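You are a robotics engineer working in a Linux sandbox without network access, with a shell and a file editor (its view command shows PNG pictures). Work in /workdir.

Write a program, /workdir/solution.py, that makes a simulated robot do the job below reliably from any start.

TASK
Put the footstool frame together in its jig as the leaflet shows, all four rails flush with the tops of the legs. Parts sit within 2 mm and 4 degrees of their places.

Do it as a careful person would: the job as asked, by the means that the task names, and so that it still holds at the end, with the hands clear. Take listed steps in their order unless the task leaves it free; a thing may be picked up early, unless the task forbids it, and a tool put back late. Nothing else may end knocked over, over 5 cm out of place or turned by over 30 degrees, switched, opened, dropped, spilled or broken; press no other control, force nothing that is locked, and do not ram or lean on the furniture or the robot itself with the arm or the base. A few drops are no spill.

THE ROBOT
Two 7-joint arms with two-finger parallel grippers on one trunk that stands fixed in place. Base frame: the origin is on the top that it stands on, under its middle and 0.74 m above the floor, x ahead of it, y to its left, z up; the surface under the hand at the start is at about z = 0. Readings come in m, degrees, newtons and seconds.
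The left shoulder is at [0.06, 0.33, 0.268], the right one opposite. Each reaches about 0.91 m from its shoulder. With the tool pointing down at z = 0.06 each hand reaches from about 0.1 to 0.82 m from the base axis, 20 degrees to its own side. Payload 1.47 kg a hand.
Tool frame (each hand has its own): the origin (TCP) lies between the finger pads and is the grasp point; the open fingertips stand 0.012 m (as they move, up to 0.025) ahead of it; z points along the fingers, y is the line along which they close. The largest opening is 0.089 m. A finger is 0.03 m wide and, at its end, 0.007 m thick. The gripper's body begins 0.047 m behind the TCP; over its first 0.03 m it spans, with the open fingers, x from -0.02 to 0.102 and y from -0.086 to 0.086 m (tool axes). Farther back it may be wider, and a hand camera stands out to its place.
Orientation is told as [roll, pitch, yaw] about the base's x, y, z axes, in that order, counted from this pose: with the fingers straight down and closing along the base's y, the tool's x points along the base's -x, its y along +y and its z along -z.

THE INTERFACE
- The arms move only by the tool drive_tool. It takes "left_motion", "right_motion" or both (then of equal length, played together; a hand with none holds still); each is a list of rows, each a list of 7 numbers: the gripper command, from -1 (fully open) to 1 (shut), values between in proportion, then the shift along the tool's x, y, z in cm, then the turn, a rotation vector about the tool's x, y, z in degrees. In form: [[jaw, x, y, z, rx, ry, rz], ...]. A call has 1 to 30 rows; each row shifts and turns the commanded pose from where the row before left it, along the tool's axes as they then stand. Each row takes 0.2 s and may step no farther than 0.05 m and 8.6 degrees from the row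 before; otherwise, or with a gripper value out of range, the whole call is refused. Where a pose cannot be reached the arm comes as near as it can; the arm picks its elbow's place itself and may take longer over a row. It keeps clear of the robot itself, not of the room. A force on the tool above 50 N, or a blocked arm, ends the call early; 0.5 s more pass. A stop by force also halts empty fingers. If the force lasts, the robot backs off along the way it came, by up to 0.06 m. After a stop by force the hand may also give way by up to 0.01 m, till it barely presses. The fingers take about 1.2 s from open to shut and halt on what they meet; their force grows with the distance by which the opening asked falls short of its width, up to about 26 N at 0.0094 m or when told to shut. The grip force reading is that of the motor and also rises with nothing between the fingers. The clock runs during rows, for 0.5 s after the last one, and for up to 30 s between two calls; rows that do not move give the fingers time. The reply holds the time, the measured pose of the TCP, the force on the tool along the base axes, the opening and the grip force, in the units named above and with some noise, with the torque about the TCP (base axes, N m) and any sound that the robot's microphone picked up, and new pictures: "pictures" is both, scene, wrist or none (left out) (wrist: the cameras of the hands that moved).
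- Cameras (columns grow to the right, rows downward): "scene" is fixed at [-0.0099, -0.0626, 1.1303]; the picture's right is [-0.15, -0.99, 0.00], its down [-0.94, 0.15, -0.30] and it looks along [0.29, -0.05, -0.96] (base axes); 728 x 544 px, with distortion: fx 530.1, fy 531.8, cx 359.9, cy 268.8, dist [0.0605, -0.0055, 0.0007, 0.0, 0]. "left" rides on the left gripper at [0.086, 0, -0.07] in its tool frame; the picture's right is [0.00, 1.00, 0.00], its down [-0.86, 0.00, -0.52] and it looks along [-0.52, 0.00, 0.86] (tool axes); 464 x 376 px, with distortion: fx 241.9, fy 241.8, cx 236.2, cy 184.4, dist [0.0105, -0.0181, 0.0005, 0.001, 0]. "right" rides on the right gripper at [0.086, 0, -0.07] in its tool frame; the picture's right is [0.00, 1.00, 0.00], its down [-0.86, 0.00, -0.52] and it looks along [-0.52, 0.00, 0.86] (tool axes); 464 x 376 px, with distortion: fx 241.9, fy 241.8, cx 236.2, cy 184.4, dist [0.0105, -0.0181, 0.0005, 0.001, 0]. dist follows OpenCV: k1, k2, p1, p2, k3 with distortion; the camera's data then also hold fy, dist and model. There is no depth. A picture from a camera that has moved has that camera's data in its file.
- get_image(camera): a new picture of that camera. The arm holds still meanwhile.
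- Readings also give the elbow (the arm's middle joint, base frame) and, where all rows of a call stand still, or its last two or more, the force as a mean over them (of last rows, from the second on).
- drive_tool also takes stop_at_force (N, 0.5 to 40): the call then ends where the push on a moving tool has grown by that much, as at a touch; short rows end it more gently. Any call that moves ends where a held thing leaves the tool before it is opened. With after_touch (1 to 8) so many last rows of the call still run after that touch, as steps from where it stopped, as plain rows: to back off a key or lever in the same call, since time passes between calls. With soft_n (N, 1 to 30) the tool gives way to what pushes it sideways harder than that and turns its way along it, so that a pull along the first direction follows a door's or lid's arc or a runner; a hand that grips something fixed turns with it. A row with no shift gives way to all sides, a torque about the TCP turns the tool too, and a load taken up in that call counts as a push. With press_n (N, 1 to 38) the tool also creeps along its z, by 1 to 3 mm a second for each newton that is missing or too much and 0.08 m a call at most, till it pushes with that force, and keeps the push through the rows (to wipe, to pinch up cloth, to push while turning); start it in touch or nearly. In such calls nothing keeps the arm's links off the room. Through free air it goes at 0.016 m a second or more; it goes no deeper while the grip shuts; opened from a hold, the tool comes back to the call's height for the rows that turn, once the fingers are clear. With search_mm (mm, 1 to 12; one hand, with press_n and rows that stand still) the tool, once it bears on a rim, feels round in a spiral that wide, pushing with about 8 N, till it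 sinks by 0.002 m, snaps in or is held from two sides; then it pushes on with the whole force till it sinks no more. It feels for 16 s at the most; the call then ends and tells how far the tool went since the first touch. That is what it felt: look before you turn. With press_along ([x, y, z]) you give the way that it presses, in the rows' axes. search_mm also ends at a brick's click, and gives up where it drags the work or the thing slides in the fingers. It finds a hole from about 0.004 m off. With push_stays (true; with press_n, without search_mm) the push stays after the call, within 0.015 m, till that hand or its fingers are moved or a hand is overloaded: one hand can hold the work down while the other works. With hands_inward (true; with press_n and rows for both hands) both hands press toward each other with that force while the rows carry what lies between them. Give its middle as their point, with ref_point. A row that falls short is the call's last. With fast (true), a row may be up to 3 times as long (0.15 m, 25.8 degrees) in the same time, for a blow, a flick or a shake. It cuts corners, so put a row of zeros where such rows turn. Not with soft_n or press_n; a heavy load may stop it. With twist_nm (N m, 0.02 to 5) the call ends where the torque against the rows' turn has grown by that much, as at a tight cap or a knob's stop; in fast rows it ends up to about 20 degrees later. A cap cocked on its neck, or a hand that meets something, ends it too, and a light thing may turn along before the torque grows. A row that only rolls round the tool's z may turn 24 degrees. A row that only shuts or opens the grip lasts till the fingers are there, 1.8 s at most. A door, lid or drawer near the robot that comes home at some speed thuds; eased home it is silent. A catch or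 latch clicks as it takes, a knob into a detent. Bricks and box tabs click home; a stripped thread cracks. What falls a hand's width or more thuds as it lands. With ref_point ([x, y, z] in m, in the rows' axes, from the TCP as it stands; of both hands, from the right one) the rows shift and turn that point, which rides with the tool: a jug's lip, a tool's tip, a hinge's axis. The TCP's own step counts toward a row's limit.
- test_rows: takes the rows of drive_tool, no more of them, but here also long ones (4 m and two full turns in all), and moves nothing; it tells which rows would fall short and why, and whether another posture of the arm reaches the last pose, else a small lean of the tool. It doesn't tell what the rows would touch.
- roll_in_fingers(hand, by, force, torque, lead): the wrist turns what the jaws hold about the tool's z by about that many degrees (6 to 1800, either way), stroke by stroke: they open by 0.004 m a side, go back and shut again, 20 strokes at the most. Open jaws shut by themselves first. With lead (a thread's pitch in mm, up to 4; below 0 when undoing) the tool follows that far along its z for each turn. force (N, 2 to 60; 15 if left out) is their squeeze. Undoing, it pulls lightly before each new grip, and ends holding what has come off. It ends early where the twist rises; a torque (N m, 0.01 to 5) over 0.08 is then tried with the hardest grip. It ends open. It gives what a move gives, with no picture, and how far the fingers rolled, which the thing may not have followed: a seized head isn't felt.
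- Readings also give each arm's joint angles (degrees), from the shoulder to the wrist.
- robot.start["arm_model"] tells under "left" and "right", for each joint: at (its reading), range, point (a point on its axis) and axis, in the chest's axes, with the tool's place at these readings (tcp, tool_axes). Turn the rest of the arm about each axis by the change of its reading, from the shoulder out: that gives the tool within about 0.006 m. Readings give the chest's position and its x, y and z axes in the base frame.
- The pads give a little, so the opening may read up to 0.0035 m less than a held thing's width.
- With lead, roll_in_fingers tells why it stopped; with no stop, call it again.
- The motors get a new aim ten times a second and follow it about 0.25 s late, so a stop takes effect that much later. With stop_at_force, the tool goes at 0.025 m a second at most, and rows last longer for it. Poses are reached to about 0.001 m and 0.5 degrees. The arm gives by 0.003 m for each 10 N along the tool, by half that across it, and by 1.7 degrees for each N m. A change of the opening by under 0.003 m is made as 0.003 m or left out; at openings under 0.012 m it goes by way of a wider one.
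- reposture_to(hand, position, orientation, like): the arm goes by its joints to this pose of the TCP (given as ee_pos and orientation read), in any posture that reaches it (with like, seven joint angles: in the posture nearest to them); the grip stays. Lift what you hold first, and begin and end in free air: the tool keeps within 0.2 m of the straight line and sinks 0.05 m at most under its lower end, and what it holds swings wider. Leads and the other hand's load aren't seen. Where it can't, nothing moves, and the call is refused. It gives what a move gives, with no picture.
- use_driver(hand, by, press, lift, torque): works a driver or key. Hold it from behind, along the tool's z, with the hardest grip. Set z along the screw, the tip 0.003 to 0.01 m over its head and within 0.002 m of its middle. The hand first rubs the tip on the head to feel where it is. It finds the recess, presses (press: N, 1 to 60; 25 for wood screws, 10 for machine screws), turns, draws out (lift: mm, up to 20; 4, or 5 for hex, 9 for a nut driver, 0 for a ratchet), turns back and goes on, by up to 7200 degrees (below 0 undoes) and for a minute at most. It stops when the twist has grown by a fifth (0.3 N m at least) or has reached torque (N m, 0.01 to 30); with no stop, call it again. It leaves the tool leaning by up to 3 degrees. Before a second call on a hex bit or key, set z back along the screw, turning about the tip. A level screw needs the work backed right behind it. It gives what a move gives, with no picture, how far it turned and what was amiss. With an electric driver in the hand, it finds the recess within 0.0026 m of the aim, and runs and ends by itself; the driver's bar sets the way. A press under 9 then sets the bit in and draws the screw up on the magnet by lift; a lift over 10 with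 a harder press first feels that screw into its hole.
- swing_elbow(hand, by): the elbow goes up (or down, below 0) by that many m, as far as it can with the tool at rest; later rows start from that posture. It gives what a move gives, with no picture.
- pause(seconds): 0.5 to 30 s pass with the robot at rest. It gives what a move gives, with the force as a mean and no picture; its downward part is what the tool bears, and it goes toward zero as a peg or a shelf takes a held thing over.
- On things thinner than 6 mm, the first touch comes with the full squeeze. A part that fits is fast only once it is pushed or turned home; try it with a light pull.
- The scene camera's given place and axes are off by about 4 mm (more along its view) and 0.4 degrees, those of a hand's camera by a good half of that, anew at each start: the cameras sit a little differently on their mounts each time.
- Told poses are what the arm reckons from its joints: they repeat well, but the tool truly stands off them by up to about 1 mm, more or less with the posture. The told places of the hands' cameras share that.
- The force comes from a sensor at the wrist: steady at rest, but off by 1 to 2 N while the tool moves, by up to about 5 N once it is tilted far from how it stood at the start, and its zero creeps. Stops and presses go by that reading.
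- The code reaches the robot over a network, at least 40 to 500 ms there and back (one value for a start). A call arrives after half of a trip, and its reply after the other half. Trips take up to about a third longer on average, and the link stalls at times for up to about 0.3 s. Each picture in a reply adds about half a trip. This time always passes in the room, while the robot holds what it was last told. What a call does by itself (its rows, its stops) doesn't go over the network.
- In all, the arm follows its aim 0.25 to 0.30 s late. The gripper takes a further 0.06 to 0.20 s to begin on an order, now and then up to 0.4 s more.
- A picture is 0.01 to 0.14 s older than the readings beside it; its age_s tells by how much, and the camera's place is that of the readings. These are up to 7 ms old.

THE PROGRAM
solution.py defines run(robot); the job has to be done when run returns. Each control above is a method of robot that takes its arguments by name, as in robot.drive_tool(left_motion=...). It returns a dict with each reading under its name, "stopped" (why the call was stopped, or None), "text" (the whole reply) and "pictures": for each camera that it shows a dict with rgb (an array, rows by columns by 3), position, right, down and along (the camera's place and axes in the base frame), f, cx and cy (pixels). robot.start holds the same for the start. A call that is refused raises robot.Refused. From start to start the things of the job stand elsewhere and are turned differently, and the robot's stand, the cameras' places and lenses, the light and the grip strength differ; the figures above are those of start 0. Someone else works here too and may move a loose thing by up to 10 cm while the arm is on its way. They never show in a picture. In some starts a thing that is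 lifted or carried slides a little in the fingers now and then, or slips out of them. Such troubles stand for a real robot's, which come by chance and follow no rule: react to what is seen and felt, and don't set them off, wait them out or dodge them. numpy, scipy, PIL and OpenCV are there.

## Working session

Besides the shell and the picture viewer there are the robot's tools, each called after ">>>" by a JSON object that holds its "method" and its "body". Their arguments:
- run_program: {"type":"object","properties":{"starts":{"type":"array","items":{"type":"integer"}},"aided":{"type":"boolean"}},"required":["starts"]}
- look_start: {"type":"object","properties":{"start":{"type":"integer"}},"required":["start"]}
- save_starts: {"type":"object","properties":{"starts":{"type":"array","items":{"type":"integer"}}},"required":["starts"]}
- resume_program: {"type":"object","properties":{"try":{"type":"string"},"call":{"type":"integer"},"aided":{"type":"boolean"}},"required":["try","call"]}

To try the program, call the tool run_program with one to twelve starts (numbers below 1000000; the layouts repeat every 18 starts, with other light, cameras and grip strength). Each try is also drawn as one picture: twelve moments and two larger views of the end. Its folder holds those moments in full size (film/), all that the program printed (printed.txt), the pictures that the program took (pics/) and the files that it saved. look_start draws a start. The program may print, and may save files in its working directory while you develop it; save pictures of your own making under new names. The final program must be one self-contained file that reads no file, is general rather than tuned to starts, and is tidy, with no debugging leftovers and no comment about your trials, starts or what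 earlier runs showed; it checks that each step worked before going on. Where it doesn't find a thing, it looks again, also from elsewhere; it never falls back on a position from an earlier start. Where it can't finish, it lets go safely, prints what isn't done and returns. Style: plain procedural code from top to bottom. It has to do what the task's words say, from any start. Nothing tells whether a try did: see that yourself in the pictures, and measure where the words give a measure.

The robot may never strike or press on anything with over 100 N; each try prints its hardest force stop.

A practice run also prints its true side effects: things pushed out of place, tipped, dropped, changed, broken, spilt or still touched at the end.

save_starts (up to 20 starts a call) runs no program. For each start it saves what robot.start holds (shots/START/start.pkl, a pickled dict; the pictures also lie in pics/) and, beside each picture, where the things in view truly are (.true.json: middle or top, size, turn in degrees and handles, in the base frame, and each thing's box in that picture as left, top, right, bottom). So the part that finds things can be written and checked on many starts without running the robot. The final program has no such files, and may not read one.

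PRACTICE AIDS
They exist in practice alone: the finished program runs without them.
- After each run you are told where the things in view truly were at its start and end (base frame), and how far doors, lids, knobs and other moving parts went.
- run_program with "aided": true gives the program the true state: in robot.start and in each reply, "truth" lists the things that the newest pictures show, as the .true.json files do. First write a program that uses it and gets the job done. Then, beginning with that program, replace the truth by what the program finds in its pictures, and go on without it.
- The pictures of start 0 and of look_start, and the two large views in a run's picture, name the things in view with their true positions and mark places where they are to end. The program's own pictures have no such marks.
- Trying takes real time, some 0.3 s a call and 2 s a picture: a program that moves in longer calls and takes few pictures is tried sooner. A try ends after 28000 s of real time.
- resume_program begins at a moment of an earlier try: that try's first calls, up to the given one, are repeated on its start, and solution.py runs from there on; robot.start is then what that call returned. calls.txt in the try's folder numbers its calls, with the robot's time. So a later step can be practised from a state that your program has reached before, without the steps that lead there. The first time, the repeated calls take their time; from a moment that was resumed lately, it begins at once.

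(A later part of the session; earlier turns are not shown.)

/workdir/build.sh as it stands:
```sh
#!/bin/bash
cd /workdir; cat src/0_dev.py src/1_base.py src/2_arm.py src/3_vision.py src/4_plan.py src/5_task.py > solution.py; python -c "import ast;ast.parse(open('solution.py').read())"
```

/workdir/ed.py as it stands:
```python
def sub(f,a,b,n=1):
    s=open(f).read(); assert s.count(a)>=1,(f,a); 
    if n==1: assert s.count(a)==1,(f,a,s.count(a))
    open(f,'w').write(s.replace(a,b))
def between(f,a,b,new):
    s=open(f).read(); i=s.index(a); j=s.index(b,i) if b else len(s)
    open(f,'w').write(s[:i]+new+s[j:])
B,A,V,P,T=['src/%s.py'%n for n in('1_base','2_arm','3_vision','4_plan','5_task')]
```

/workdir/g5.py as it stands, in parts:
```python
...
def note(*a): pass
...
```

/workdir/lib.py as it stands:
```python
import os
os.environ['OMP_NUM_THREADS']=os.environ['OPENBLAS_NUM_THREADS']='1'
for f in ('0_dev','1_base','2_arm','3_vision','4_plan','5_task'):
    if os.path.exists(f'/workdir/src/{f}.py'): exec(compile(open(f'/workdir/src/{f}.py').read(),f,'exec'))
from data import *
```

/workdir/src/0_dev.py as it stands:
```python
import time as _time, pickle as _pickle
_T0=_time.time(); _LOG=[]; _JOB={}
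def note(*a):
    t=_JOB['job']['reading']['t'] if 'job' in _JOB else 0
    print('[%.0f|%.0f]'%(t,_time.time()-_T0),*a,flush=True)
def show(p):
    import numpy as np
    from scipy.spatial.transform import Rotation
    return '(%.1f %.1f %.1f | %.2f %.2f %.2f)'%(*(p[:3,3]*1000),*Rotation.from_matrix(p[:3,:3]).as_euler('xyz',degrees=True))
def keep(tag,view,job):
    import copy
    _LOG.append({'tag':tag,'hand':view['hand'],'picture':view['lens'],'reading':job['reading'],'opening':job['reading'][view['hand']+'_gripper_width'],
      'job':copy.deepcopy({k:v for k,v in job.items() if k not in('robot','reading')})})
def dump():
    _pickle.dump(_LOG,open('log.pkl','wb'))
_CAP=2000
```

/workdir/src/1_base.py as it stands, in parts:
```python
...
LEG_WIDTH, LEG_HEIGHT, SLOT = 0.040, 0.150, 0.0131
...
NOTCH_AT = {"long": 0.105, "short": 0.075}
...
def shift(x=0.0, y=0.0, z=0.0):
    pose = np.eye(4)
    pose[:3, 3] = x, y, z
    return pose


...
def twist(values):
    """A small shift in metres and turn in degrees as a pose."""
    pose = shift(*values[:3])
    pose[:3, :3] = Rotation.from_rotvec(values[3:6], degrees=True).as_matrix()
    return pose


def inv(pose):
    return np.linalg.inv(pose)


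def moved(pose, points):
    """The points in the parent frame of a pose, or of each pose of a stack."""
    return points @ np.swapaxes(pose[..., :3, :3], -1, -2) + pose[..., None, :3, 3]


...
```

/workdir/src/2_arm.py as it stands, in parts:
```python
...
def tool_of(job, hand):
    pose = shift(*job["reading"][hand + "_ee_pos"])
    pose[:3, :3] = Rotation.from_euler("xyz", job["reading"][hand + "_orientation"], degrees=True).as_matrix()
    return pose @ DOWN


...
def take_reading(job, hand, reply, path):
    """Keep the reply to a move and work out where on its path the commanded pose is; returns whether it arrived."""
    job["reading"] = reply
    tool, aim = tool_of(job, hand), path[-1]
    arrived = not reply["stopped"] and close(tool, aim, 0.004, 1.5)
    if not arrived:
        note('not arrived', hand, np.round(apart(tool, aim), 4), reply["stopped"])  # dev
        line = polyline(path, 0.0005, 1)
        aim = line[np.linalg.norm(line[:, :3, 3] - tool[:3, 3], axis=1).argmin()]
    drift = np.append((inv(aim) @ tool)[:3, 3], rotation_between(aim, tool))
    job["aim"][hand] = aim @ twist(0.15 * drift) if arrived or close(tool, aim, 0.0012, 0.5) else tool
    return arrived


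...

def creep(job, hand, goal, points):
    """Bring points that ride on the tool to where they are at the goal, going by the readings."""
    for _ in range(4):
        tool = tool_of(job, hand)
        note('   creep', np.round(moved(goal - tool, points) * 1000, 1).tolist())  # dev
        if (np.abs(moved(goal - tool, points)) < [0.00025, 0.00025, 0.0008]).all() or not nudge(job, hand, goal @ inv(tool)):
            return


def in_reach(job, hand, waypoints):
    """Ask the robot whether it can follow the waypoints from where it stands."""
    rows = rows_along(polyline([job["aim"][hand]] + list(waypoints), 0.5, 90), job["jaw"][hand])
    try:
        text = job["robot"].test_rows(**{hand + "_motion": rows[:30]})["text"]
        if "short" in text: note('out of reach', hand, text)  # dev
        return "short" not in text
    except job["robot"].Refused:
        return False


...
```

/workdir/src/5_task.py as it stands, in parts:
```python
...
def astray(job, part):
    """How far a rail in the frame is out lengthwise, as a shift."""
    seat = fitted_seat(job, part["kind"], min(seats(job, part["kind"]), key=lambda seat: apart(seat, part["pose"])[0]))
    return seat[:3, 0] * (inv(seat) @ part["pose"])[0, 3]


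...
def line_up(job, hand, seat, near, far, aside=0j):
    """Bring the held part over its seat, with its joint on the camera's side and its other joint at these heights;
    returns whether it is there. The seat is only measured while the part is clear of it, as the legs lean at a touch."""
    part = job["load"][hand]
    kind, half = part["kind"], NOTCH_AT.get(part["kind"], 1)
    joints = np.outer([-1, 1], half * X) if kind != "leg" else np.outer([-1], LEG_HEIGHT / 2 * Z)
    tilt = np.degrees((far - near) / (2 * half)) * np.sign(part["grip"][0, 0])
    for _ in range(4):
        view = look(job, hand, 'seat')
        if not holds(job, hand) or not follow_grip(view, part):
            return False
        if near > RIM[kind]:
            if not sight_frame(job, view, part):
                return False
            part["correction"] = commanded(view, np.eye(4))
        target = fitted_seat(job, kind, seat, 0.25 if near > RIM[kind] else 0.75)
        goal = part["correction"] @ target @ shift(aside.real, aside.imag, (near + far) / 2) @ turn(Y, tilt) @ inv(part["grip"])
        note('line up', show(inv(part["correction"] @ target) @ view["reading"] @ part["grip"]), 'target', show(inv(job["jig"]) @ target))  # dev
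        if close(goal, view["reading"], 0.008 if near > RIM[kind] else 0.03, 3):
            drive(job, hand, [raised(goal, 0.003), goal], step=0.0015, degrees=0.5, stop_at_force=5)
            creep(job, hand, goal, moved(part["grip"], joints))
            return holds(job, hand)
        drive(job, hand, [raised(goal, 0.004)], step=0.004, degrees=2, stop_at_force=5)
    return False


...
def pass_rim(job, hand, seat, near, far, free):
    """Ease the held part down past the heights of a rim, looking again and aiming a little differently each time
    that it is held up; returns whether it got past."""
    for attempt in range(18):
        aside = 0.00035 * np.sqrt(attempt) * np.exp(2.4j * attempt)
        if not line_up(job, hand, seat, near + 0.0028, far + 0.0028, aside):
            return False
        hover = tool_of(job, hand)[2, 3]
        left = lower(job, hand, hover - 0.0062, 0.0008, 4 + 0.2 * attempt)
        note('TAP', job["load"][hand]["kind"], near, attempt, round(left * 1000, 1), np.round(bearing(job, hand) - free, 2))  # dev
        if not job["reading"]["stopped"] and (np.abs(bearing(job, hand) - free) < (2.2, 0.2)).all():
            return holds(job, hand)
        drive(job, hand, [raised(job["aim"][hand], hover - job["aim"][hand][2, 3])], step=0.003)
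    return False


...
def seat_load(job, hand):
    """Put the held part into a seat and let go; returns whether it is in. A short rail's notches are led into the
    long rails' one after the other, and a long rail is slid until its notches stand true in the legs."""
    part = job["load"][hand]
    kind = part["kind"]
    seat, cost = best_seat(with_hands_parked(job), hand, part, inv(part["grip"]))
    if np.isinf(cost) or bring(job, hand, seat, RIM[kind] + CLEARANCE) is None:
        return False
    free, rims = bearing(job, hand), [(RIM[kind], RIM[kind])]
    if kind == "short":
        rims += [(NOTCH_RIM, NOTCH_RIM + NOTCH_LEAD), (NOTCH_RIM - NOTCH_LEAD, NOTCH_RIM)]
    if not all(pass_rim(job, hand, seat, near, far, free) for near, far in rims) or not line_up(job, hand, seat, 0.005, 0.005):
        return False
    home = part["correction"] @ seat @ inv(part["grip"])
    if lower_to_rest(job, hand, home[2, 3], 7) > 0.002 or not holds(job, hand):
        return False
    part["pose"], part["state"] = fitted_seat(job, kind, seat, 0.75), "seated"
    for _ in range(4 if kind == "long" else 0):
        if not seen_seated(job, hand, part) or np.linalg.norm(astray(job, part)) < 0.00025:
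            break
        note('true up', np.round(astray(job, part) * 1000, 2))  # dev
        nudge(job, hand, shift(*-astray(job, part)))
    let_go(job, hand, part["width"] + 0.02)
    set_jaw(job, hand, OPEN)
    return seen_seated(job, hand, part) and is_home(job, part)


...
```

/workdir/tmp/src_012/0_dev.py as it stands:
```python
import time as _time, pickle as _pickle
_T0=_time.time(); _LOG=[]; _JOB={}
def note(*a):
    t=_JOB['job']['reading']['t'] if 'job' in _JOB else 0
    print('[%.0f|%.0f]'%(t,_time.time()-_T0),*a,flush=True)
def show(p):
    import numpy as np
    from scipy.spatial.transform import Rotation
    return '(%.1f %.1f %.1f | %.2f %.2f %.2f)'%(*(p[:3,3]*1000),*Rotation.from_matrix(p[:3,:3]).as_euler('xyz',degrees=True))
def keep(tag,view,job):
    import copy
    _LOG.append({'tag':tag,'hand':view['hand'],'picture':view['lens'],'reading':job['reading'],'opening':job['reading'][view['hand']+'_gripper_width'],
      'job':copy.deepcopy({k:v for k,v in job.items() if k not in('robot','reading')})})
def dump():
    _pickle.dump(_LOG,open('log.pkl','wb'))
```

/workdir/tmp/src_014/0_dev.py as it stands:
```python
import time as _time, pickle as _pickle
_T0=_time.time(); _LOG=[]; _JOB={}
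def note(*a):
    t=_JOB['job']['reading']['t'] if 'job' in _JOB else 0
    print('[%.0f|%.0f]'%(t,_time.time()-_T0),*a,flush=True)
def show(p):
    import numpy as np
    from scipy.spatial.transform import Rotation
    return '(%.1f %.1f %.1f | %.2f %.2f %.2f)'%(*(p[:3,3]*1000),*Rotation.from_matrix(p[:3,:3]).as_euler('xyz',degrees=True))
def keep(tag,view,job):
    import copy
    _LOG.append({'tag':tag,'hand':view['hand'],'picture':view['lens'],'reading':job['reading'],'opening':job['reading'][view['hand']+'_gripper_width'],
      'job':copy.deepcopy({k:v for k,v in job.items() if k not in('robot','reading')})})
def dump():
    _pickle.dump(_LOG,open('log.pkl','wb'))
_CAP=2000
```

```bash
cd /workdir && python - <<'EOF'
from ed import *
between(A,'def creep(job, hand, goal, points):','def in_reach(','')
sub(A,'aim @ twist(0.15 * drift)','aim @ twist(0.3 * drift)')
sub(T,'''    kind, half = part["kind"], NOTCH_AT.get(part["kind"], 1)
    joints = np.outer([-1, 1], half * X) if kind != "leg" else np.outer([-1], LEG_HEIGHT / 2 * Z)
    tilt = np.degrees((far - near) / (2 * half)) * np.sign(part["grip"][0, 0])
''','''    kind, tilt = part["kind"], np.degrees((far - near) / (2 * NOTCH_AT["short"])) * np.sign(part["grip"][0, 0])
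''')
sub(T,'''            creep(job, hand, goal, moved(part["grip"], joints))
''','''            note('   there', show(inv(goal @ part["grip"]) @ tool_of(job, hand) @ part["grip"]))  # dev
''')
sub(T,'4 + 0.2 * attempt','5 + 0.2 * attempt')
sub(T,'range(4 if kind == "long" else 0)','range(5 if kind == "long" else 0)')
sub(T,'shift(*-astray(job, part))','shift(*-0.7 * astray(job, part))')
EOF
./build.sh; ls tmp/job*.pkl | wc -l; (python p1.py 5 3 17 > tmp/p1a.txt 2>&1 &  python p1.py 0 1 2 4 > tmp/p1b.txt 2>&1; wait); cat tmp/p1a.txt tmp/p1b.txt | cut -c1-220
```

```text
18
5:
   4s long(0.38,-0.33) r4/23->spot(530.0 -549.0 18.0 | 0.00 0.00 90.00)[len31 hi0 max3 n7 1s]
   3s long(0.20,-0.22) r11/32p45->spot(330.0 -599.0 18.0 | 0.00 0.00 135.00)[len84 hi72 max13 n15 2s]
   5s leg(0.41,0.08) r4/60 ->(0.41,-0.25)[len40 hi0 max6 n10 1s]
   3s leg(0.14,-0.03) l4/60 ->(0.26,-0.25)[len34 hi0 max6 n9 1s]
   2s leg(0.32,0.14) r5/60 ->(0.26,-0.04)[len27 hi0 max6 n8 1s]
   1s leg(0.39,0.21) l7/60 ->(0.41,-0.04)[len32 hi0 max6 n6 0s]
   1s long(0.33,-0.60) r6/32 ->(0.26,-0.15)[len74 hi36 max19 n17 1s]
   0s long(0.53,-0.55) r10/32 ->(0.41,-0.15)[len88 hi47 max19 n16 1s]
   1s short(0.37,-0.48) r6/32 ->(0.33,-0.04)[len68 hi44 max19 n12 0s]
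   0s short(0.16,-0.55) r10/32p15 ->(0.33,-0.25)[len58 hi24 max19 n12 1s] 27s
3:
   3s long(0.32,-0.32) r10/23->spot(230.0 -549.7 18.0 | 0.00 0.00 180.00)[len34 hi0 max7 n9 0s]
   5s leg(0.28,0.06) r3/60 ->(0.41,-0.25)[len40 hi0 max6 n8 0s]
   3s leg(0.41,0.14) l4/60 ->(0.26,-0.25)[len50 hi0 max6 n8 0s]
   2s leg(0.28,0.22) r5/60 ->(0.41,-0.04)[len38 hi0 max6 n9 0s]
   1s leg(0.11,0.18) l8/60p15 ->(0.26,-0.04)[len36 hi0 max6 n9 0s]
   1s long(0.35,-0.37) r5/32 ->(0.41,-0.15)[len59 hi38 max19 n15 1s]
   0s long(0.23,-0.55) r9/32 ->(0.26,-0.15)[len65 hi36 max19 n17 1s]
   1s short(0.25,-0.45) r7/32p15 ->(0.33,-0.04)[len62 hi44 max19 n13 0s]
   0s short(0.50,-0.51) r10/32 ->(0.33,-0.25)[len48 hi24 max19 n11 1s] 21s
17:
   5s leg(0.27,0.17) r4/60 ->(0.41,-0.15)[len42 hi0 max6 n5 0s]
   3s leg(0.46,0.24) l4/60 ->(0.26,-0.15)[len50 hi0 max6 n7 0s]
   2s leg(0.30,0.30) l5/60 ->(0.41,0.06)[len34 hi0 max6 n9 0s]
   1s leg(0.21,0.33) l8/60p15 ->(0.26,0.06)[len41 hi0 max6 n9 0s]
   2s long(0.28,-0.30) r7/32p15 ->(0.41,-0.05)[len60 hi42 max19 n17 1s]
   1s long(0.10,-0.10) r13/32p15 ->(0.26,-0.05)[NOROUTE 2s]
   0s short(0.43,-0.44) r6/32 ->(0.33,0.06)[len66 hi45 max19 n13 0s]
   4s short(0.16,-0.43) r6/56p30PASS(280.0 -420.0 150.0 | -45.00 0.00 0.00)(-58.0 -25.6 0.0 | 90.00 0.00 150.00)(28.0 -0.0 12.9 | 180.00 0.00 -0.00)[len72 hi6 max13 n11 0s] ->(0.33,-0.15)[len35 hi35 max19 n11 0s] 25s
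0:
   5s leg(0.32,0.19) r4/60 ->(0.40,-0.15)[len42 hi0 max6 n9 0s]
   3s leg(0.15,0.18) l4/60p15 ->(0.25,-0.15)[len44 hi0 max6 n10 1s]
   2s leg(0.36,0.37) l5/60 ->(0.40,0.06)[len38 hi0 max6 n7 1s]
   1s leg(0.24,0.37) l8/60p15 ->(0.25,0.06)[len55 hi0 max6 n7 1s]
   2s long(0.29,-0.26) r6/23 ->(0.25,-0.05)[len50 hi40 max19 n12 0s]
   0s long(0.36,-0.55) r10/32 ->(0.40,-0.05)[len73 hi34 max19 n18 1s]
   1s short(0.39,-0.32) r6/32 ->(0.33,0.06)[len58 hi44 max19 n13 0s]
   0s short(0.25,-0.41) r10/32p15 ->(0.33,-0.15)[len46 hi23 max19 n12 0s] 20s
1:
   5s leg(0.34,0.22) l5/60 ->(0.26,-0.11)[len41 hi0 max6 n7 0s]
   3s leg(0.35,0.29) l4/60 ->(0.41,-0.11)[len59 hi0 max6 n8 0s]
   2s leg(0.24,0.26) l6/60p15 ->(0.41,0.10)[len30 hi0 max6 n7 1s]
   1s leg(0.17,0.30) l11/60p15 ->(0.26,0.10)[len34 hi0 max6 n9 1s]
   2s long(0.47,-0.28) r7/32 ->(0.26,-0.00)[len74 hi39 max19 n17 1s]
   1s long(0.29,-0.18) r10/23 ->(0.41,-0.00)[len49 hi42 max19 n10 1s]
   1s short(0.29,-0.34) r7/32p15 ->(0.33,0.10)[len63 hi44 max19 n10 0s]
   0s short(0.20,-0.46) r12/32p15 ->(0.33,-0.11)[len56 hi24 max19 n13 0s] 19s
2:
   6s leg(0.25,0.07) r4/60 ->(0.40,-0.25)[len42 hi0 max6 n5 1s]
   4s leg(0.15,-0.08) l4/60 ->(0.25,-0.25)[len26 hi0 max6 n6 0s]
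   2s leg(0.45,0.19) l5/60 ->(0.40,-0.04)[len40 hi0 max6 n8 1s]
   1s leg(0.09,0.08) l8/60 ->(0.25,-0.04)[len56 hi0 max6 n11 1s]
   2s long(0.34,-0.41) r7/32 ->(0.25,-0.15)[len62 hi42 max19 n21 0s]
   1s long(0.33,-0.34) r9/23 ->(0.40,-0.15)[len58 hi42 max19 n16 1s]
   1s short(0.36,-0.47) r5/32 ->(0.33,-0.04)[len62 hi44 max19 n13 1s]
   0s short(0.35,-0.64) r10/32 ->(0.33,-0.25)[len60 hi21 max19 n14 0s] 21s
4:
   6s leg(0.15,-0.06) r4/60 ->(0.40,-0.15)[len51 hi0 max6 n9 0s]
   5s leg(0.19,0.09) l4/60 ->(0.25,-0.15)[len32 hi0 max6 n3 1s]
   3s leg(0.42,0.18) l4/60 ->(0.40,0.06)[len20 hi0 max6 n5 1s]
   2s leg(0.24,0.30) l8/60p15 ->(0.25,0.06)[len32 hi0 max6 n8 0s]
   2s long(0.38,-0.23) l7/32 ->(0.25,-0.05)[len42 hi35 max19 n10 1s]
   1s long(0.22,-0.50) r11/32p15 ->(0.40,-0.05)[len68 hi42 max19 n16 1s]
   2s short(0.32,-0.29) r6/32 ->(0.33,0.06)[len54 hi44 max19 n12 1s]
   0s short(0.33,-0.40) r9/32 ->(0.33,-0.15)[len42 hi22 max19 n10 1s] 26s
```

```bash
cd /workdir && sed -i 's/^_CAP=.*/_CAP=2400/' src/0_dev.py && ./build.sh && cp -r src tmp/src_018
```

```text
(no output)
```

>>> {"method": "run_program", "body": {"starts": [1,5,17,4,6,7,8,10,11,12,13,14]}}

```text
start 1: the program ran to its end; ended at 1207 s after 816 calls; force stops 0; side effects: none; picture: runs/018_start1/film.png
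truly, at the start (base frame, m): slotted leg middle [0.237, 0.264, 0.075], turned 79.0 degrees; slotted leg middle [0.346, 0.295, 0.075], turned -44.0 degrees; slotted leg middle [0.171, 0.297, 0.075], turned 35.0 degrees; slotted leg middle [0.344, 0.223, 0.075], turned 42.0 degrees; long oak rail middle [0.291, -0.182, 0.018], turned -3.0 degrees; short walnut rail middle [0.203, -0.464, 0.018], turned 28.0 degrees; long oak rail middle [0.47, -0.278, 0.018], turned 171.0 degrees; short walnut rail middle [0.288, -0.344, 0.018], turned 3.0 degrees; footstool leaflet middle [0.585, 0.058, 0.133], turned -86.0 degrees
truly, at the end (base frame, m): slotted leg middle [0.405, 0.105, 0.087], turned 90.0 degrees; slotted leg middle [0.405, -0.105, 0.087], turned 180.0 degrees; slotted leg middle [0.255, 0.105, 0.087], turned 0.0 degrees; slotted leg middle [0.255, -0.105, 0.087], turned 0.0 degrees; long oak rail middle [0.405, 0.0, 0.144], turned 90.0 degrees; short walnut rail middle [0.33, 0.105, 0.144], turned 0.0 degrees; long oak rail middle [0.255, 0.0, 0.144], turned -90.0 degrees; short walnut rail middle [0.329, -0.105, 0.144], turned 180.0 degrees
0.5  0.6  0.4] [-0.13, -0.08, 0.03]
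[1116|1685] locate (0.7 -1.1 -0.1 | -0.10 -0.07 0.01) 0.87 528
[1116|1685] remeasure leg (74.5 -105.1 87.6 | 0.11 -0.09 89.95) 0.83 64
[1116|1685] remeasure long (74.9 -0.0 144.8 | -0.07 -0.03 -90.17) 0.86 89
[1116|1685] remeasure short (-0.2 -105.4 144.0 | -0.02 -0.00 -0.03) 0.78 52
[1116|1685] home? short 0.5 -0.6 [-0.1  0.  -0. ]
[1120|1688] reposture right [-10.8 -37.1 -10.8 116.8  -6.8  99.8   9. ]
[1135|1704] elbow [  2.7 -36.5  20.6 119.5  15.6  80.3 -14.6] [ 12.2 -34.9  14.8 119.9  10.9  79.1 -10.2] [0.0008 0.1253]
[1140|1711] elbow [ 32.  -48.9  20.4 125.1  21.3  87.9 -22.7] [ 58.2 -44.3   7.5 125.9   7.2  83.5  -7.8] [0.0006 0.1522]
[1148|1719] elbow [  78.   -25.9  -22.6  111.1   -4.7   94.3 -103. ] [  56.3  -23.4   -7.2  111.1    1.9   94.1 -110.4] [0.0003 0.1235]
[1163|1736] reposture left [ -6.2 -38.  -13.6 116.7  -8.5 100.5  11.4]
[1176|1751] elbow [ -0.4 -37.   22.3 119.3  17.5  80.8 -16.2] [  9.4 -35.   16.4 119.6  12.5  79.3 -11.5] [0.0004 0.1698]
[1181|1758] elbow [ 29.7 -49.5  21.1 124.6  22.5  89.  -24.1] [ 52.  -45.   10.6 125.6  10.5  84.3 -11.3] [0.0005 0.1542]
[1187|1765] elbow [  71.9  -24.8  -18.5  111.    -2.8   94.  -105.3] [  71.9  -24.9  -18.5  111.    -2.8   94.  -105.3] [0.0003 0.088 ]
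[1204|1783] elbow [  8.2 -41.2 -21.1 116.8 -14.  101.9  19.1] [  1.8 -39.6 -17.9 116.8 -11.5 101.   15.9] [1.000e-04 1.923e-01]
[1204|1783] reposture right [  1.8 -39.6 -17.9 116.8 -11.5 101.   15.9]
[1206|1785] remeasure long (-75.2 -0.4 145.1 | 0.02 -0.02 89.94) 0.92 993
[1206|1785] remeasure leg (-74.9 104.8 87.5 | 0.03 -0.09 0.21) 0.89 515
[1206|1785] remeasure leg (75.1 105.3 87.6 | 0.10 -0.05 89.73) 0.84 610
[1206|1785] remeasure leg (74.5 -105.2 87.8 | 0.13 -0.13 89.84) 0.88 589
[1206|1785] remeasure leg (-74.8 -105.2 87.8 | 0.10 -0.14 -0.79) 0.87 498
[1206|1785] remeasure long (74.7 -0.4 145.0 | -0.02 0.01 -90.19) 0.91 947
[1206|1786] remeasure short (0.2 104.8 145.0 | -0.00 0.03 -179.93) 0.91 619
[1206|1786] remeasure short (-0.6 -105.7 145.0 | -0.01 -0.00 -0.06) 0.92 608
[1206|1786] home? leg 0.6 0.6 [ 0.1  0.  -0. ]
[1206|1786] home? leg 0.7 0.7 [ 0.07  0.   -0.  ]
[1206|1786] home? leg 1.0 0.8 [-0.54 -0.    0.  ]
[1206|1786] home? leg 0.8 0.8 [ 0.16  0.   -0.  ]
[1206|1786] home? long 1.2 0.6 [ 0.   -0.18 -0.  ]
[1206|1786] home? long 1.1 0.4 [-0.   -0.36 -0.  ]
[1206|1786] home? short 1.0 0.4 [0.14 0.   0.  ]
[1206|1786] home? short 1.3 0.3 [-0.32 -0.   -0.  ]
The frame is together in its jig.

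start 5: the program ran to its end; ended at 1899 s after 1039 calls; force stops 0; side effects: none; picture: runs/018_start5/film.png
truly, at the start (base frame, m): slotted leg middle [0.139, -0.029, 0.075], turned 173.0 degrees; slotted leg middle [0.319, 0.142, 0.075], turned 172.0 degrees; slotted leg middle [0.392, 0.214, 0.075], turned -175.0 degrees; slotted leg middle [0.413, 0.074, 0.075], turned -152.0 degrees; long oak rail middle [0.201, -0.217, 0.018], turned 89.0 degrees; short walnut rail middle [0.154, -0.552, 0.018], turned -83.0 degrees; long oak rail middle [0.384, -0.333, 0.018], turned -4.0 degrees; short walnut rail middle [0.372, -0.481, 0.018], turned -65.0 degrees; footstool leaflet middle [0.605, -0.088, 0.133], turned -87.0 degrees
truly, at the end (base frame, m): slotted leg middle [0.255, -0.255, 0.087], turned 90.0 degrees; slotted leg middle [0.255, -0.045, 0.087], turned 180.0 degrees; slotted leg middle [0.405, -0.045, 0.087], turned -180.0 degrees; slotted leg middle [0.405, -0.255, 0.087], turned -180.0 degrees; long oak rail middle [0.255, -0.15, 0.144], turned -90.0 degrees; short walnut rail middle [0.154, -0.552, 0.018], turned -83.0 degrees; long oak rail middle [0.405, -0.149, 0.144], turned 90.0 degrees; short walnut rail middle [0.372, -0.481, 0.018], turned -65.0 degrees
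0.04) 0.59 local (0.1 0.1 -1.4 | 0.00 0.96 0.04) 0.59
[1850|2368] grip (-0.9 -0.0 -0.1 | -0.00 0.39 0.02) 0.69 local (-0.9 -0.0 -0.1 | -0.00 0.39 0.02) 0.69
[1850|2368] locate (-0.6 -0.7 -0.2 | -0.10 0.03 -0.09) 0.87 390
[1850|2368] remeasure leg (74.6 104.8 87.3 | -0.02 0.12 0.14) 0.87 26
[1850|2368] line up (0.8 0.8 68.5 | 0.14 0.84 0.17) target (74.7 -0.1 144.0 | -0.02 0.02 -89.97)
[1856|2379] grip (-1.8 0.1 1.1 | 0.00 0.05 0.10) 0.7 local (-1.8 0.1 1.1 | 0.00 0.05 0.10) 0.7
[1856|2379] locate (-0.6 -0.3 0.9 | -0.01 -0.01 -0.06) 0.75 296
[1856|2379] remeasure leg (-74.9 105.5 87.0 | 0.12 0.20 89.64) 0.87 34
[1856|2379] remeasure leg (74.6 104.8 87.2 | -0.06 0.10 0.44) 0.81 52
[1856|2379] remeasure long (-75.0 1.0 144.9 | -0.10 -0.04 -89.95) 0.52 61
[1856|2379] line up (1.6 0.5 40.7 | 0.13 0.17 0.02) target (74.7 -0.2 144.0 | -0.02 0.02 -89.98)
[1859|2383]    there (0.4 -0.1 -0.3 | 0.13 0.17 0.02)
[1862|2387] lower 6.3 -> 0.0 [-1.4 -1.1 -1.4] [0.2, -0.23, 0.01]
[1862|2387] TAP long 0.036 0 0.0 [0.   0.06]
[1863|2392] grip (0.1 -0.1 0.3 | 0.00 0.50 0.01) 0.71 local (0.1 -0.1 0.3 | 0.00 0.50 0.01) 0.71
[1863|2392] line up (0.5 -0.3 32.1 | 0.12 0.17 -0.00) target (74.7 -0.2 144.0 | -0.02 0.02 -89.98)
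[1870|2401]    there (0.9 -0.2 1.4 | 0.13 -0.63 -0.00)
[1871|2403] lower 2.3 -> 0.6 [-1.6 -1.3  1. ] [-0.18, -0.2, -0.01]
[1873|2407] not arrived right [0.0059 0.2811] stopped in row 6 (right hand): the force on the tool changed by as much as was asked; the commanded pose now lies on the row's line, as far along as the tool got
[1873|2407] lower 7.2 -> 5.9 [-2.  -1.4  0.4] [0.1, -0.23, 0.01]
[1875|2410] locate (-0.2 -0.3 0.6 | -0.10 0.02 -0.12) 0.83 234
[1875|2410] remeasure leg (-74.9 105.8 87.0 | 0.12 0.19 89.85) 0.73 24
[1875|2410] remeasure leg (74.7 104.8 87.0 | -0.05 0.08 0.31) 0.82 107
[1875|2410] remeasure long (-75.2 1.3 145.0 | -0.10 -0.04 -89.98) 0.84 16
[1875|2410] remeasure long (75.0 0.8 144.0 | -0.02 0.02 -89.95) 0.87 35
[1885|2420] locate (-0.7 -0.4 0.4 | -0.06 -0.00 0.02) 0.83 514
[1885|2420] remeasure leg (74.7 104.6 86.9 | -0.07 0.08 -0.03) 0.84 74
[1885|2420] remeasure long (74.9 0.3 144.0 | -0.02 -0.01 -90.05) 0.91 104
[1885|2420] home? long 0.3 -0.1 [-0.    0.62  0.  ]
[1885|2420] CAP
[1892|2427] elbow [-147.5   49.6  148.8  115.6  -24.   107.6   33.2] [-169.    41.8  157.1  116.7  -15.   102.2   20. ] [0.001  0.2447]
[1892|2427] reposture right [-169.    41.8  157.1  116.7  -15.   102.2   20. ]
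Not done, still to be seated: 2 short rails

start 17: the program ran to its end; ended at 1348 s after 1012 calls; force stops 0; side effects: none; picture: runs/018_start17/film.png
truly, at the start (base frame, m): slotted leg middle [0.303, 0.297, 0.075], turned -154.0 degrees; slotted leg middle [0.266, 0.173, 0.075], turned 143.0 degrees; slotted leg middle [0.21, 0.329, 0.075], turned 169.0 degrees; slotted leg middle [0.455, 0.235, 0.075], turned -52.0 degrees; long oak rail middle [0.103, -0.105, 0.018], turned -84.0 degrees; short walnut rail middle [0.16, -0.425, 0.006], turned -5.0 degrees; long oak rail middle [0.275, -0.297, 0.018], turned -15.0 degrees; short walnut rail middle [0.425, -0.442, 0.018], turned 51.0 degrees; footstool leaflet middle [0.602, -0.04, 0.133], turned -91.0 degrees
truly, at the end (base frame, m): slotted leg middle [0.405, 0.055, 0.087], turned -180.0 degrees; slotted leg middle [0.405, -0.154, 0.087], turned 90.0 degrees; slotted leg middle [0.255, 0.055, 0.087], turned 90.0 degrees; slotted leg middle [0.255, -0.155, 0.087], turned -90.0 degrees; long oak rail middle [0.255, -0.05, 0.144], turned 90.0 degrees; short walnut rail middle [0.33, -0.155, 0.144], turned 0.0 degrees; long oak rail middle [0.405, -0.049, 0.144], turned 90.0 degrees; short walnut rail middle [0.33, 0.055, 0.144], turned 0.0 degrees
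-> 4.6 [-0.9 -0.2  1.2] [0.03, -0.14, 0.02]
[1268|1926] locate (0.8 -0.3 0.1 | -0.05 -0.11 -0.03) 0.87 542
[1268|1926] remeasure long (75.1 0.8 144.9 | 0.13 0.12 -89.93) 0.79 86
[1268|1926] remeasure leg (75.0 -104.5 87.3 | 0.28 0.09 0.38) 0.82 66
[1268|1926] remeasure short (0.4 -105.0 144.0 | -0.03 -0.04 -179.74) 0.96 52
[1268|1926] home? short 0.4 -0.2 [0.09 0.   0.  ]
[1276|1933] elbow [  1.7 -49.3 -21.  124.9 -22.3  88.3  23.5] [-20.1 -44.9 -10.5 125.9 -10.5  83.9  11.1] [0.0014 0.1419]
[1288|1946] elbow [ 34.4 -48.5  19.1 125.2  20.1  87.4 -21.4] [ 59.3 -44.5   6.7 126.1   6.8  83.3  -7.3] [0.0004 0.0777]
[1294|1952] elbow [  79.4  -26.   -23.4  110.8   -5.4   94.4 -102.2] [ 6.220e+01 -2.380e+01 -1.130e+01  1.110e+02 -1.000e-01  9.400e+01
 -1.079e+02] [0.0002 0.1869]
[1310|1968] elbow [ -0.7 -39.2 -16.6 116.9 -10.6 100.8  14.1] [-11.7 -37.4 -10.6 117.   -6.6  99.9   8.8] [0.0002 0.0934]
[1310|1968] reposture left [-11.7 -37.4 -10.6 117.   -6.6  99.9   8.8]
[1321|1980] elbow [  2.1 -36.2  21.  119.   15.7  80.9 -14.6] [ 11.2 -34.5  15.4 119.4  11.2  79.6 -10.2] [0.0005 0.1557]
[1326|1987] elbow [ 31.4 -49.5  20.4 125.2  21.8  88.  -23.1] [ 53.9 -45.1   9.7 126.    9.6  83.7 -10.2] [0.0005 0.077 ]
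[1332|1992] elbow [  73.7  -24.9  -19.9  110.9   -3.2   94.1 -104.6] [  73.6  -25.   -19.8  110.9   -3.2   94.  -104.5] [0.0004 0.1337]
[1348|2008] elbow [  9.9 -41.3 -21.7 116.4 -14.8 102.4  20. ] [-23.6 -36.5  -3.5 117.   -2.4  99.3   3.2] [0.0005 0.1511]
[1348|2008] remeasure long (75.0 0.3 144.9 | 0.19 0.09 -90.02) 0.95 896
[1348|2008] remeasure long (-74.9 -0.3 144.7 | -0.08 0.02 -90.04) 0.93 931
[1348|2008] remeasure leg (-75.4 104.6 87.1 | 0.10 0.20 -0.05) 0.89 536
[1348|2008] remeasure leg (75.2 -104.4 87.4 | 0.29 0.05 -0.12) 0.93 550
[1348|2008] remeasure leg (-74.6 -105.1 87.3 | 0.18 -0.14 -0.07) 0.91 461
[1348|2008] remeasure leg (74.8 104.9 87.4 | -0.06 0.08 0.02) 0.9 648
[1348|2009] remeasure short (0.0 104.9 144.5 | 0.06 -0.01 0.28) 0.93 697
[1348|2009] remeasure short (-0.1 -105.0 144.7 | -0.01 -0.02 -179.72) 0.93 550
[1348|2009] home? leg 0.6 0.1 [-0.38  0.   -0.  ]
[1348|2009] home? leg 0.7 0.6 [ 0.16 -0.    0.  ]
[1348|2009] home? leg 0.5 0.4 [ 0.4 -0.   0. ]
[1348|2009] home? leg 0.4 0.4 [-0.16  0.   -0.  ]
[1348|2009] home? long 0.9 0.8 [-0.    0.14  0.  ]
[1348|2009] home? long 0.7 0.3 [-0.    0.11  0.  ]
[1348|2009] home? short 0.6 0.3 [0.11 0.   0.  ]
[1348|2009] home? short 0.7 0.4 [-0.24 -0.   -0.  ]
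The frame is together in its jig.

start 4: the program ran to its end; ended at 1144 s after 786 calls; force stops 0; side effects: none; picture: runs/018_start4/film.png
truly, at the start (base frame, m): slotted leg middle [0.244, 0.303, 0.075], turned 46.0 degrees; slotted leg middle [0.186, 0.087, 0.075], turned -78.0 degrees; slotted leg middle [0.147, -0.063, 0.075], turned -47.0 degrees; slotted leg middle [0.419, 0.18, 0.075], turned -180.0 degrees; long oak rail middle [0.379, -0.235, 0.018], turned 1.0 degrees; short walnut rail middle [0.325, -0.295, 0.018], turned -170.0 degrees; long oak rail middle [0.217, -0.5, 0.018], turned 2.0 degrees; short walnut rail middle [0.327, -0.399, 0.018], turned 5.0 degrees; footstool leaflet middle [0.598, 0.028, 0.133], turned -89.0 degrees
truly, at the end (base frame, m): slotted leg middle [0.255, 0.055, 0.087], turned 0.0 degrees; slotted leg middle [0.405, -0.155, 0.087], turned -180.0 degrees; slotted leg middle [0.255, -0.155, 0.087], turned -90.0 degrees; slotted leg middle [0.405, 0.055, 0.087], turned -180.0 degrees; long oak rail middle [0.255, -0.05, 0.144], turned 90.0 degrees; short walnut rail middle [0.33, 0.055, 0.144], turned -180.0 degrees; long oak rail middle [0.405, -0.05, 0.144], turned 90.0 degrees; short walnut rail middle [0.331, -0.155, 0.144], turned 0.0 degrees
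5 556
[1055|1572] remeasure long (75.6 -0.0 144.0 | 0.35 -0.05 90.00) 0.97 92
[1055|1572] remeasure leg (75.0 -105.0 87.0 | -0.24 0.06 -89.91) 0.96 65
[1055|1572] remeasure short (0.6 -105.3 144.0 | 0.01 -0.02 0.12) 0.81 60
[1055|1572] home? short 0.7 -0.2 [0.21 0.   0.  ]
[1060|1576] elbow [  0.2 -39.5 -17.2 117.  -10.9 100.9  14.8] [-10.7 -37.7 -11.1 117.1  -6.9  99.9   9.3] [0.0004 0.0678]
[1060|1576] reposture right [-10.7 -37.7 -11.1 117.1  -6.9  99.9   9.3]
[1072|1590] elbow [  2.3 -36.4  20.7 119.3  16.1  80.5 -15. ] [ 11.4 -34.7  15.2 119.6  11.4  79.2 -10.7] [0.0003 0.0396]
[1078|1597] elbow [ 31.3 -49.5  20.6 125.2  21.7  87.9 -23.1] [ 53.5 -45.1   9.9 126.1   9.7  83.7 -10.3] [0.0007 0.1072]
[1085|1604] elbow [  73.1  -24.9  -19.2  110.9   -3.2   94.1 -104.6] [  73.1  -24.9  -19.2  110.9   -3.2   94.1 -104.5] [0.0003 0.0954]
[1102|1622] elbow [ 10.7 -41.6 -22.3 116.4 -14.9 102.5  20.5] [-24.  -36.5  -3.4 117.1  -2.1  99.3   3.1] [0.0003 0.1002]
[1115|1635] elbow [  1.9 -36.3  21.1 119.1  15.9  80.7 -14.7] [ 12.2 -34.5  14.8 119.5  10.7  79.2  -9.9] [0.0007 0.1555]
[1120|1640] elbow [ 32.2 -49.8  20.  125.5  21.4  88.  -22.6] [ 52.9 -45.5  10.1 126.1  10.2  84.  -10.6] [0.0006 0.1897]
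[1126|1646] elbow [  72.5  -25.   -18.9  111.    -3.    94.1 -105.1] [  72.5  -25.   -18.9  111.    -3.    94.1 -105.1] [1.00e-04 1.47e-01]
[1144|1664] elbow [  9.8 -41.3 -21.9 116.5 -14.4 102.4  19.7] [-24.  -36.4  -3.5 117.1  -2.   99.5   2.8] [0.0006 0.124 ]
[1144|1664] remeasure long (-74.5 -0.1 144.8 | 0.16 -0.10 90.05) 0.86 946
[1144|1664] remeasure leg (-75.1 104.5 87.2 | 0.24 0.11 89.99) 0.84 542
[1144|1664] remeasure leg (75.2 104.9 87.1 | -0.20 -0.01 -90.37) 0.88 678
[1144|1664] remeasure long (75.6 0.1 144.0 | 0.32 0.01 90.03) 0.9 900
[1144|1664] remeasure leg (-74.6 -105.6 86.7 | -0.06 0.06 -0.27) 0.83 458
[1144|1664] remeasure leg (74.9 -104.9 87.3 | -0.26 0.03 -90.63) 0.94 544
[1144|1664] remeasure short (0.3 104.8 145.0 | -0.03 -0.04 180.00) 0.88 697
[1144|1664] remeasure short (0.6 -104.7 144.4 | -0.04 -0.02 0.14) 0.88 554
[1144|1664] home? leg 0.6 0.4 [-0.07 -0.    0.  ]
[1144|1664] home? leg 0.2 0.2 [ 0.19  0.   -0.  ]
[1144|1664] home? leg 0.8 -0.2 [ 0.45  0.   -0.  ]
[1144|1664] home? leg 0.3 0.4 [-0.11 -0.    0.  ]
[1144|1664] home? long 0.9 1.0 [-0.    0.41  0.  ]
[1144|1664] home? long 0.6 0.0 [0.   0.13 0.  ]
[1144|1664] home? short 1.0 1.0 [-0.06 -0.   -0.  ]
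[1144|1664] home? short 0.8 0.4 [0.18 0.   0.  ]
The frame is together in its jig.

start 6: the program ran to its end; ended at 1716 s after 1119 calls; force stops 0; side effects: none; picture: runs/018_start6/film.png
truly, at the start (base frame, m): slotted leg middle [0.361, 0.348, 0.075], turned -176.0 degrees; slotted leg middle [0.499, 0.4, 0.075], turned -136.0 degrees; slotted leg middle [0.301, 0.223, 0.075], turned 82.0 degrees; slotted leg middle [0.085, 0.15, 0.075], turned 39.0 degrees; long oak rail middle [0.349, -0.181, 0.018], turned -172.0 degrees; short walnut rail middle [0.227, -0.25, 0.018], turned -3.0 degrees; long oak rail middle [0.336, -0.437, 0.018], turned -6.0 degrees; short walnut rail middle [0.303, -0.328, 0.018], turned 7.0 degrees; footstool leaflet middle [0.614, -0.028, 0.133], turned -93.0 degrees
truly, at the end (base frame, m): slotted leg middle [0.405, 0.155, 0.087], turned -180.0 degrees; slotted leg middle [0.255, 0.155, 0.087], turned 90.0 degrees; slotted leg middle [0.405, -0.055, 0.087], turned 0.0 degrees; slotted leg middle [0.255, -0.055, 0.087], turned 0.0 degrees; long oak rail middle [0.255, 0.049, 0.144], turned -90.0 degrees; short walnut rail middle [0.331, 0.155, 0.144], turned 0.0 degrees; long oak rail middle [0.405, 0.051, 0.144], turned 90.0 degrees; short walnut rail middle [0.33, -0.055, 0.144], turned 0.0 degrees
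1672|2387] grip (-2.4 0.0 2.4 | -0.01 1.34 0.03) 0.89 local (-0.0 0.0 0.5 | 0.00 0.39 0.00) 0.68
[1672|2387] locate (1.1 -0.2 0.0 | -0.01 -0.02 -0.03) 0.86 295
[1672|2387] remeasure leg (74.8 -105.0 87.1 | -0.05 0.01 0.35) 0.8 45
[1672|2387] remeasure long (75.3 0.0 144.5 | 0.12 -0.13 89.94) 0.83 69
[1672|2387] line up (2.2 0.2 39.6 | 0.20 1.17 -0.18) target (0.2 -105.1 144.0 | -0.05 0.01 -179.88)
[1675|2391]    there (-0.4 0.4 0.7 | 0.11 0.17 -0.18)
[1678|2394] lower 5.7 -> 0.6 [0.5 0.3 0. ] [-0.06, 0.02, -0.01]
[1678|2394] TAP short 0.036 0 0.6 [0.3  0.03]
[1679|2398] grip (0.0 -0.0 -0.8 | -0.01 -0.09 -0.01) 0.79 local (0.0 -0.0 -0.8 | -0.01 -0.09 -0.01) 0.79
[1679|2398] line up (-0.4 -0.8 34.0 | 0.12 0.17 -0.37) target (0.4 -105.4 144.0 | -0.05 0.01 -179.71)
[1683|2404]    there (0.1 -0.3 0.4 | 0.04 -0.04 0.33)
[1685|2408] lower 5.9 -> 1.9 [ 0.8 -0.1  1.8] [-0.07, -0.01, -0.11]
[1685|2408] TAP short 0.018 0 1.9 [2.1  0.06]
[1687|2412] grip (-0.0 0.0 -0.6 | -0.00 -0.92 -0.01) 0.91 local (0.0 -0.0 -0.2 | -0.00 0.41 0.00) 0.76
[1687|2412] line up (-0.1 0.0 20.4 | 0.03 -3.05 0.25) target (0.4 -105.4 144.0 | -0.05 0.01 -179.71)
[1690|2417]    there (0.7 0.1 -0.4 | 0.14 -0.26 0.14)
[1692|2423] lower 6.6 -> 0.1 [ 0.9  0.3 -0.8] [-0.07, 0.06, -0.06]
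[1692|2423] TAP short 0.011999999999999999 0 0.1 [-0.5  -0.01]
[1694|2428] grip (0.3 0.0 -0.0 | -0.01 0.42 0.01) 0.74 local (0.3 0.0 -0.0 | -0.01 0.42 0.01) 0.74
[1694|2428] line up (0.4 -0.1 11.5 | 0.13 -2.54 0.15) target (0.4 -105.4 144.0 | -0.05 0.01 -179.71)
[1697|2434]    there (0.2 -0.1 0.1 | 0.02 -0.24 -0.05)
[1698|2436] lower 2.0 -> 0.4 [ 1.1  0.1 -0.1] [-0.04, 0.11, -0.02]
[1701|2441] not arrived right [0.0043 0.1213] stopped in row 10 (right hand): the force on the tool changed by as much as was asked; the commanded pose now lies on the row's line, as far along as the tool got
[1701|2441] lower 7.1 -> 4.3 [0.9 0.  1.8] [-0.07, 0.27, -0.02]
[1710|2449] locate (1.1 0.3 -0.5 | 0.02 -0.03 -0.01) 0.91 531
[1710|2449] remeasure leg (74.8 -105.0 87.0 | -0.04 0.06 0.30) 0.99 63
[1710|2449] remeasure long (75.3 0.3 144.5 | 0.15 -0.14 89.96) 0.8 87
[1710|2449] remeasure short (0.2 -105.4 144.0 | -0.05 -0.01 -179.78) 0.91 52
[1710|2449] home? short 0.5 -0.2 [-0.03 -0.   -0.  ]
[1710|2449] CAP
[1715|2454] elbow [  2.2 -40.1 -18.6 117.3 -11.6 100.8  15.4] [ -9.1 -38.2 -12.4 117.5  -7.4  99.6   9.7] [0.0011 0.1891]
[1715|2454] reposture right [ -9.1 -38.2 -12.4 117.5  -7.4  99.6   9.7]
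The frame is together in its jig.

start 7: the program ran to its end; ended at 665 s after 486 calls; force stops 0; side effects: none; picture: runs/018_start7/film.png
truly, at the start (base frame, m): slotted leg middle [0.124, 0.169, 0.075], turned 92.0 degrees; slotted leg middle [0.262, 0.271, 0.075], turned -152.0 degrees; slotted leg middle [0.403, 0.309, 0.075], turned -122.0 degrees; slotted leg middle [0.24, 0.359, 0.075], turned -150.0 degrees; long oak rail middle [0.277, -0.156, 0.018], turned 178.0 degrees; short walnut rail middle [0.316, -0.263, 0.018], turned 3.0 degrees; long oak rail middle [0.233, -0.211, 0.018], turned -7.0 degrees; short walnut rail middle [0.334, -0.329, 0.018], turned 11.0 degrees; footstool leaflet middle [0.624, -0.006, 0.133], turned -92.0 degrees
truly, at the end (base frame, m): slotted leg middle [0.255, -0.055, 0.087], turned 90.0 degrees; slotted leg middle [0.405, 0.155, 0.087], turned -90.0 degrees; slotted leg middle [0.405, -0.055, 0.087], turned 180.0 degrees; slotted leg middle [0.255, 0.155, 0.087], turned 90.0 degrees; long oak rail middle [0.405, 0.05, 0.144], turned 90.0 degrees; short walnut rail middle [0.33, 0.155, 0.144], turned 0.0 degrees; long oak rail middle [0.255, 0.05, 0.144], turned -90.0 degrees; short walnut rail middle [0.33, -0.055, 0.144], turned 0.0 degrees
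the commanded pose now lies on the row's line, as far along as the tool got
[580|1015] lower 6.9 -> 3.0 [-0.3  0.1  1.5] [-0.04, -0.03, 0.02]
[588|1025] locate (0.6 0.2 0.3 | 0.02 -0.03 0.02) 0.91 552
[588|1025] remeasure long (74.9 0.1 143.8 | 0.17 0.00 89.99) 0.81 89
[588|1025] remeasure leg (74.8 -105.0 86.8 | -0.01 -0.07 -90.32) 0.83 67
[588|1025] remeasure short (-0.3 -104.9 144.0 | -0.05 -0.01 179.72) 0.94 63
[588|1025] home? short 0.4 0.3 [ 0.03 -0.    0.  ]
[592|1028] reposture right [-10.4 -37.6 -11.3 116.9  -7.  100.3   9.5]
[604|1041] elbow [ 11.  -34.6  15.6 119.3  11.4  79.8 -10.6] [ 31.5 -32.9   2.3 119.7   1.6  78.4  -1.5] [0.0005 0.1587]
[613|1050] elbow [  69.2  -24.9  -16.4  111.4   -2.1   93.7 -105.8] [  69.2  -25.   -16.4  111.5   -2.1   93.7 -105.6] [0.0003 0.1843]
[628|1069] elbow [  6.3 -40.5 -20.1 116.6 -13.3 101.7  17.8] [  0.8 -39.3 -17.3 116.7 -11.2 101.   15.1] [0.     0.0602]
[628|1069] reposture left [  0.8 -39.3 -17.3 116.7 -11.2 101.   15.1]
[640|1083] elbow [  2.3 -36.4  20.9 119.2  16.   80.7 -14.9] [ 11.4 -34.7  15.2 119.6  11.5  79.3 -10.5] [0.0002 0.1138]
[644|1088] elbow [ 31.5 -49.5  20.5 125.   21.7  88.3 -23.1] [ 53.3 -45.2  10.1 126.    9.9  84.  -10.6] [0.0003 0.1624]
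[649|1095] elbow [  73.   -25.   -19.4  111.    -2.9   94.1 -104.6] [  72.9  -25.   -19.3  111.    -3.    94.1 -104.5] [0.0002 0.1877]
[665|1113] elbow [  9.4 -41.3 -21.7 116.5 -14.4 102.2  19.5] [-24.4 -36.5  -3.3 117.1  -1.9  99.3   2.7] [0.0004 0.0573]
[665|1113] remeasure long (74.7 -0.1 144.8 | 0.14 -0.10 90.00) 0.9 904
[665|1113] remeasure long (-75.1 0.4 144.6 | -0.02 0.03 -90.10) 0.82 957
[665|1113] remeasure short (-0.6 104.9 144.9 | 0.05 -0.01 -0.05) 0.95 539
[665|1113] remeasure leg (74.9 -104.9 86.8 | -0.03 -0.14 -90.37) 0.94 636
[665|1113] remeasure short (-0.5 -104.5 144.3 | -0.01 -0.02 179.95) 0.86 678
[665|1113] remeasure leg (-75.1 -104.8 87.1 | -0.05 -0.00 -0.43) 0.87 526
[665|1113] remeasure leg (-74.9 104.9 87.2 | -0.00 -0.06 -90.20) 0.91 489
[665|1113] remeasure leg (74.8 104.9 87.2 | 0.05 0.09 89.74) 0.94 549
[665|1113] home? leg 0.2 -0.0 [-0.11 -0.    0.  ]
[665|1113] home? leg 0.2 0.2 [-0.07 -0.    0.  ]
[665|1113] home? leg 0.3 0.2 [ 0.14  0.   -0.  ]
[665|1113] home? leg 0.3 0.1 [-0.2 -0.   0. ]
[665|1113] home? long 0.8 0.8 [ 0.   -0.18 -0.  ]
[665|1113] home? long 0.8 0.6 [0.   0.31 0.  ]
[665|1113] home? short 1.1 0.7 [-0.55  0.   -0.  ]
[665|1113] home? short 0.7 0.4 [-0.34  0.   -0.  ]
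The frame is together in its jig.

start 8: the program ran to its end; ended at 936 s after 553 calls; force stops 0; side effects: none; picture: runs/018_start8/film.png
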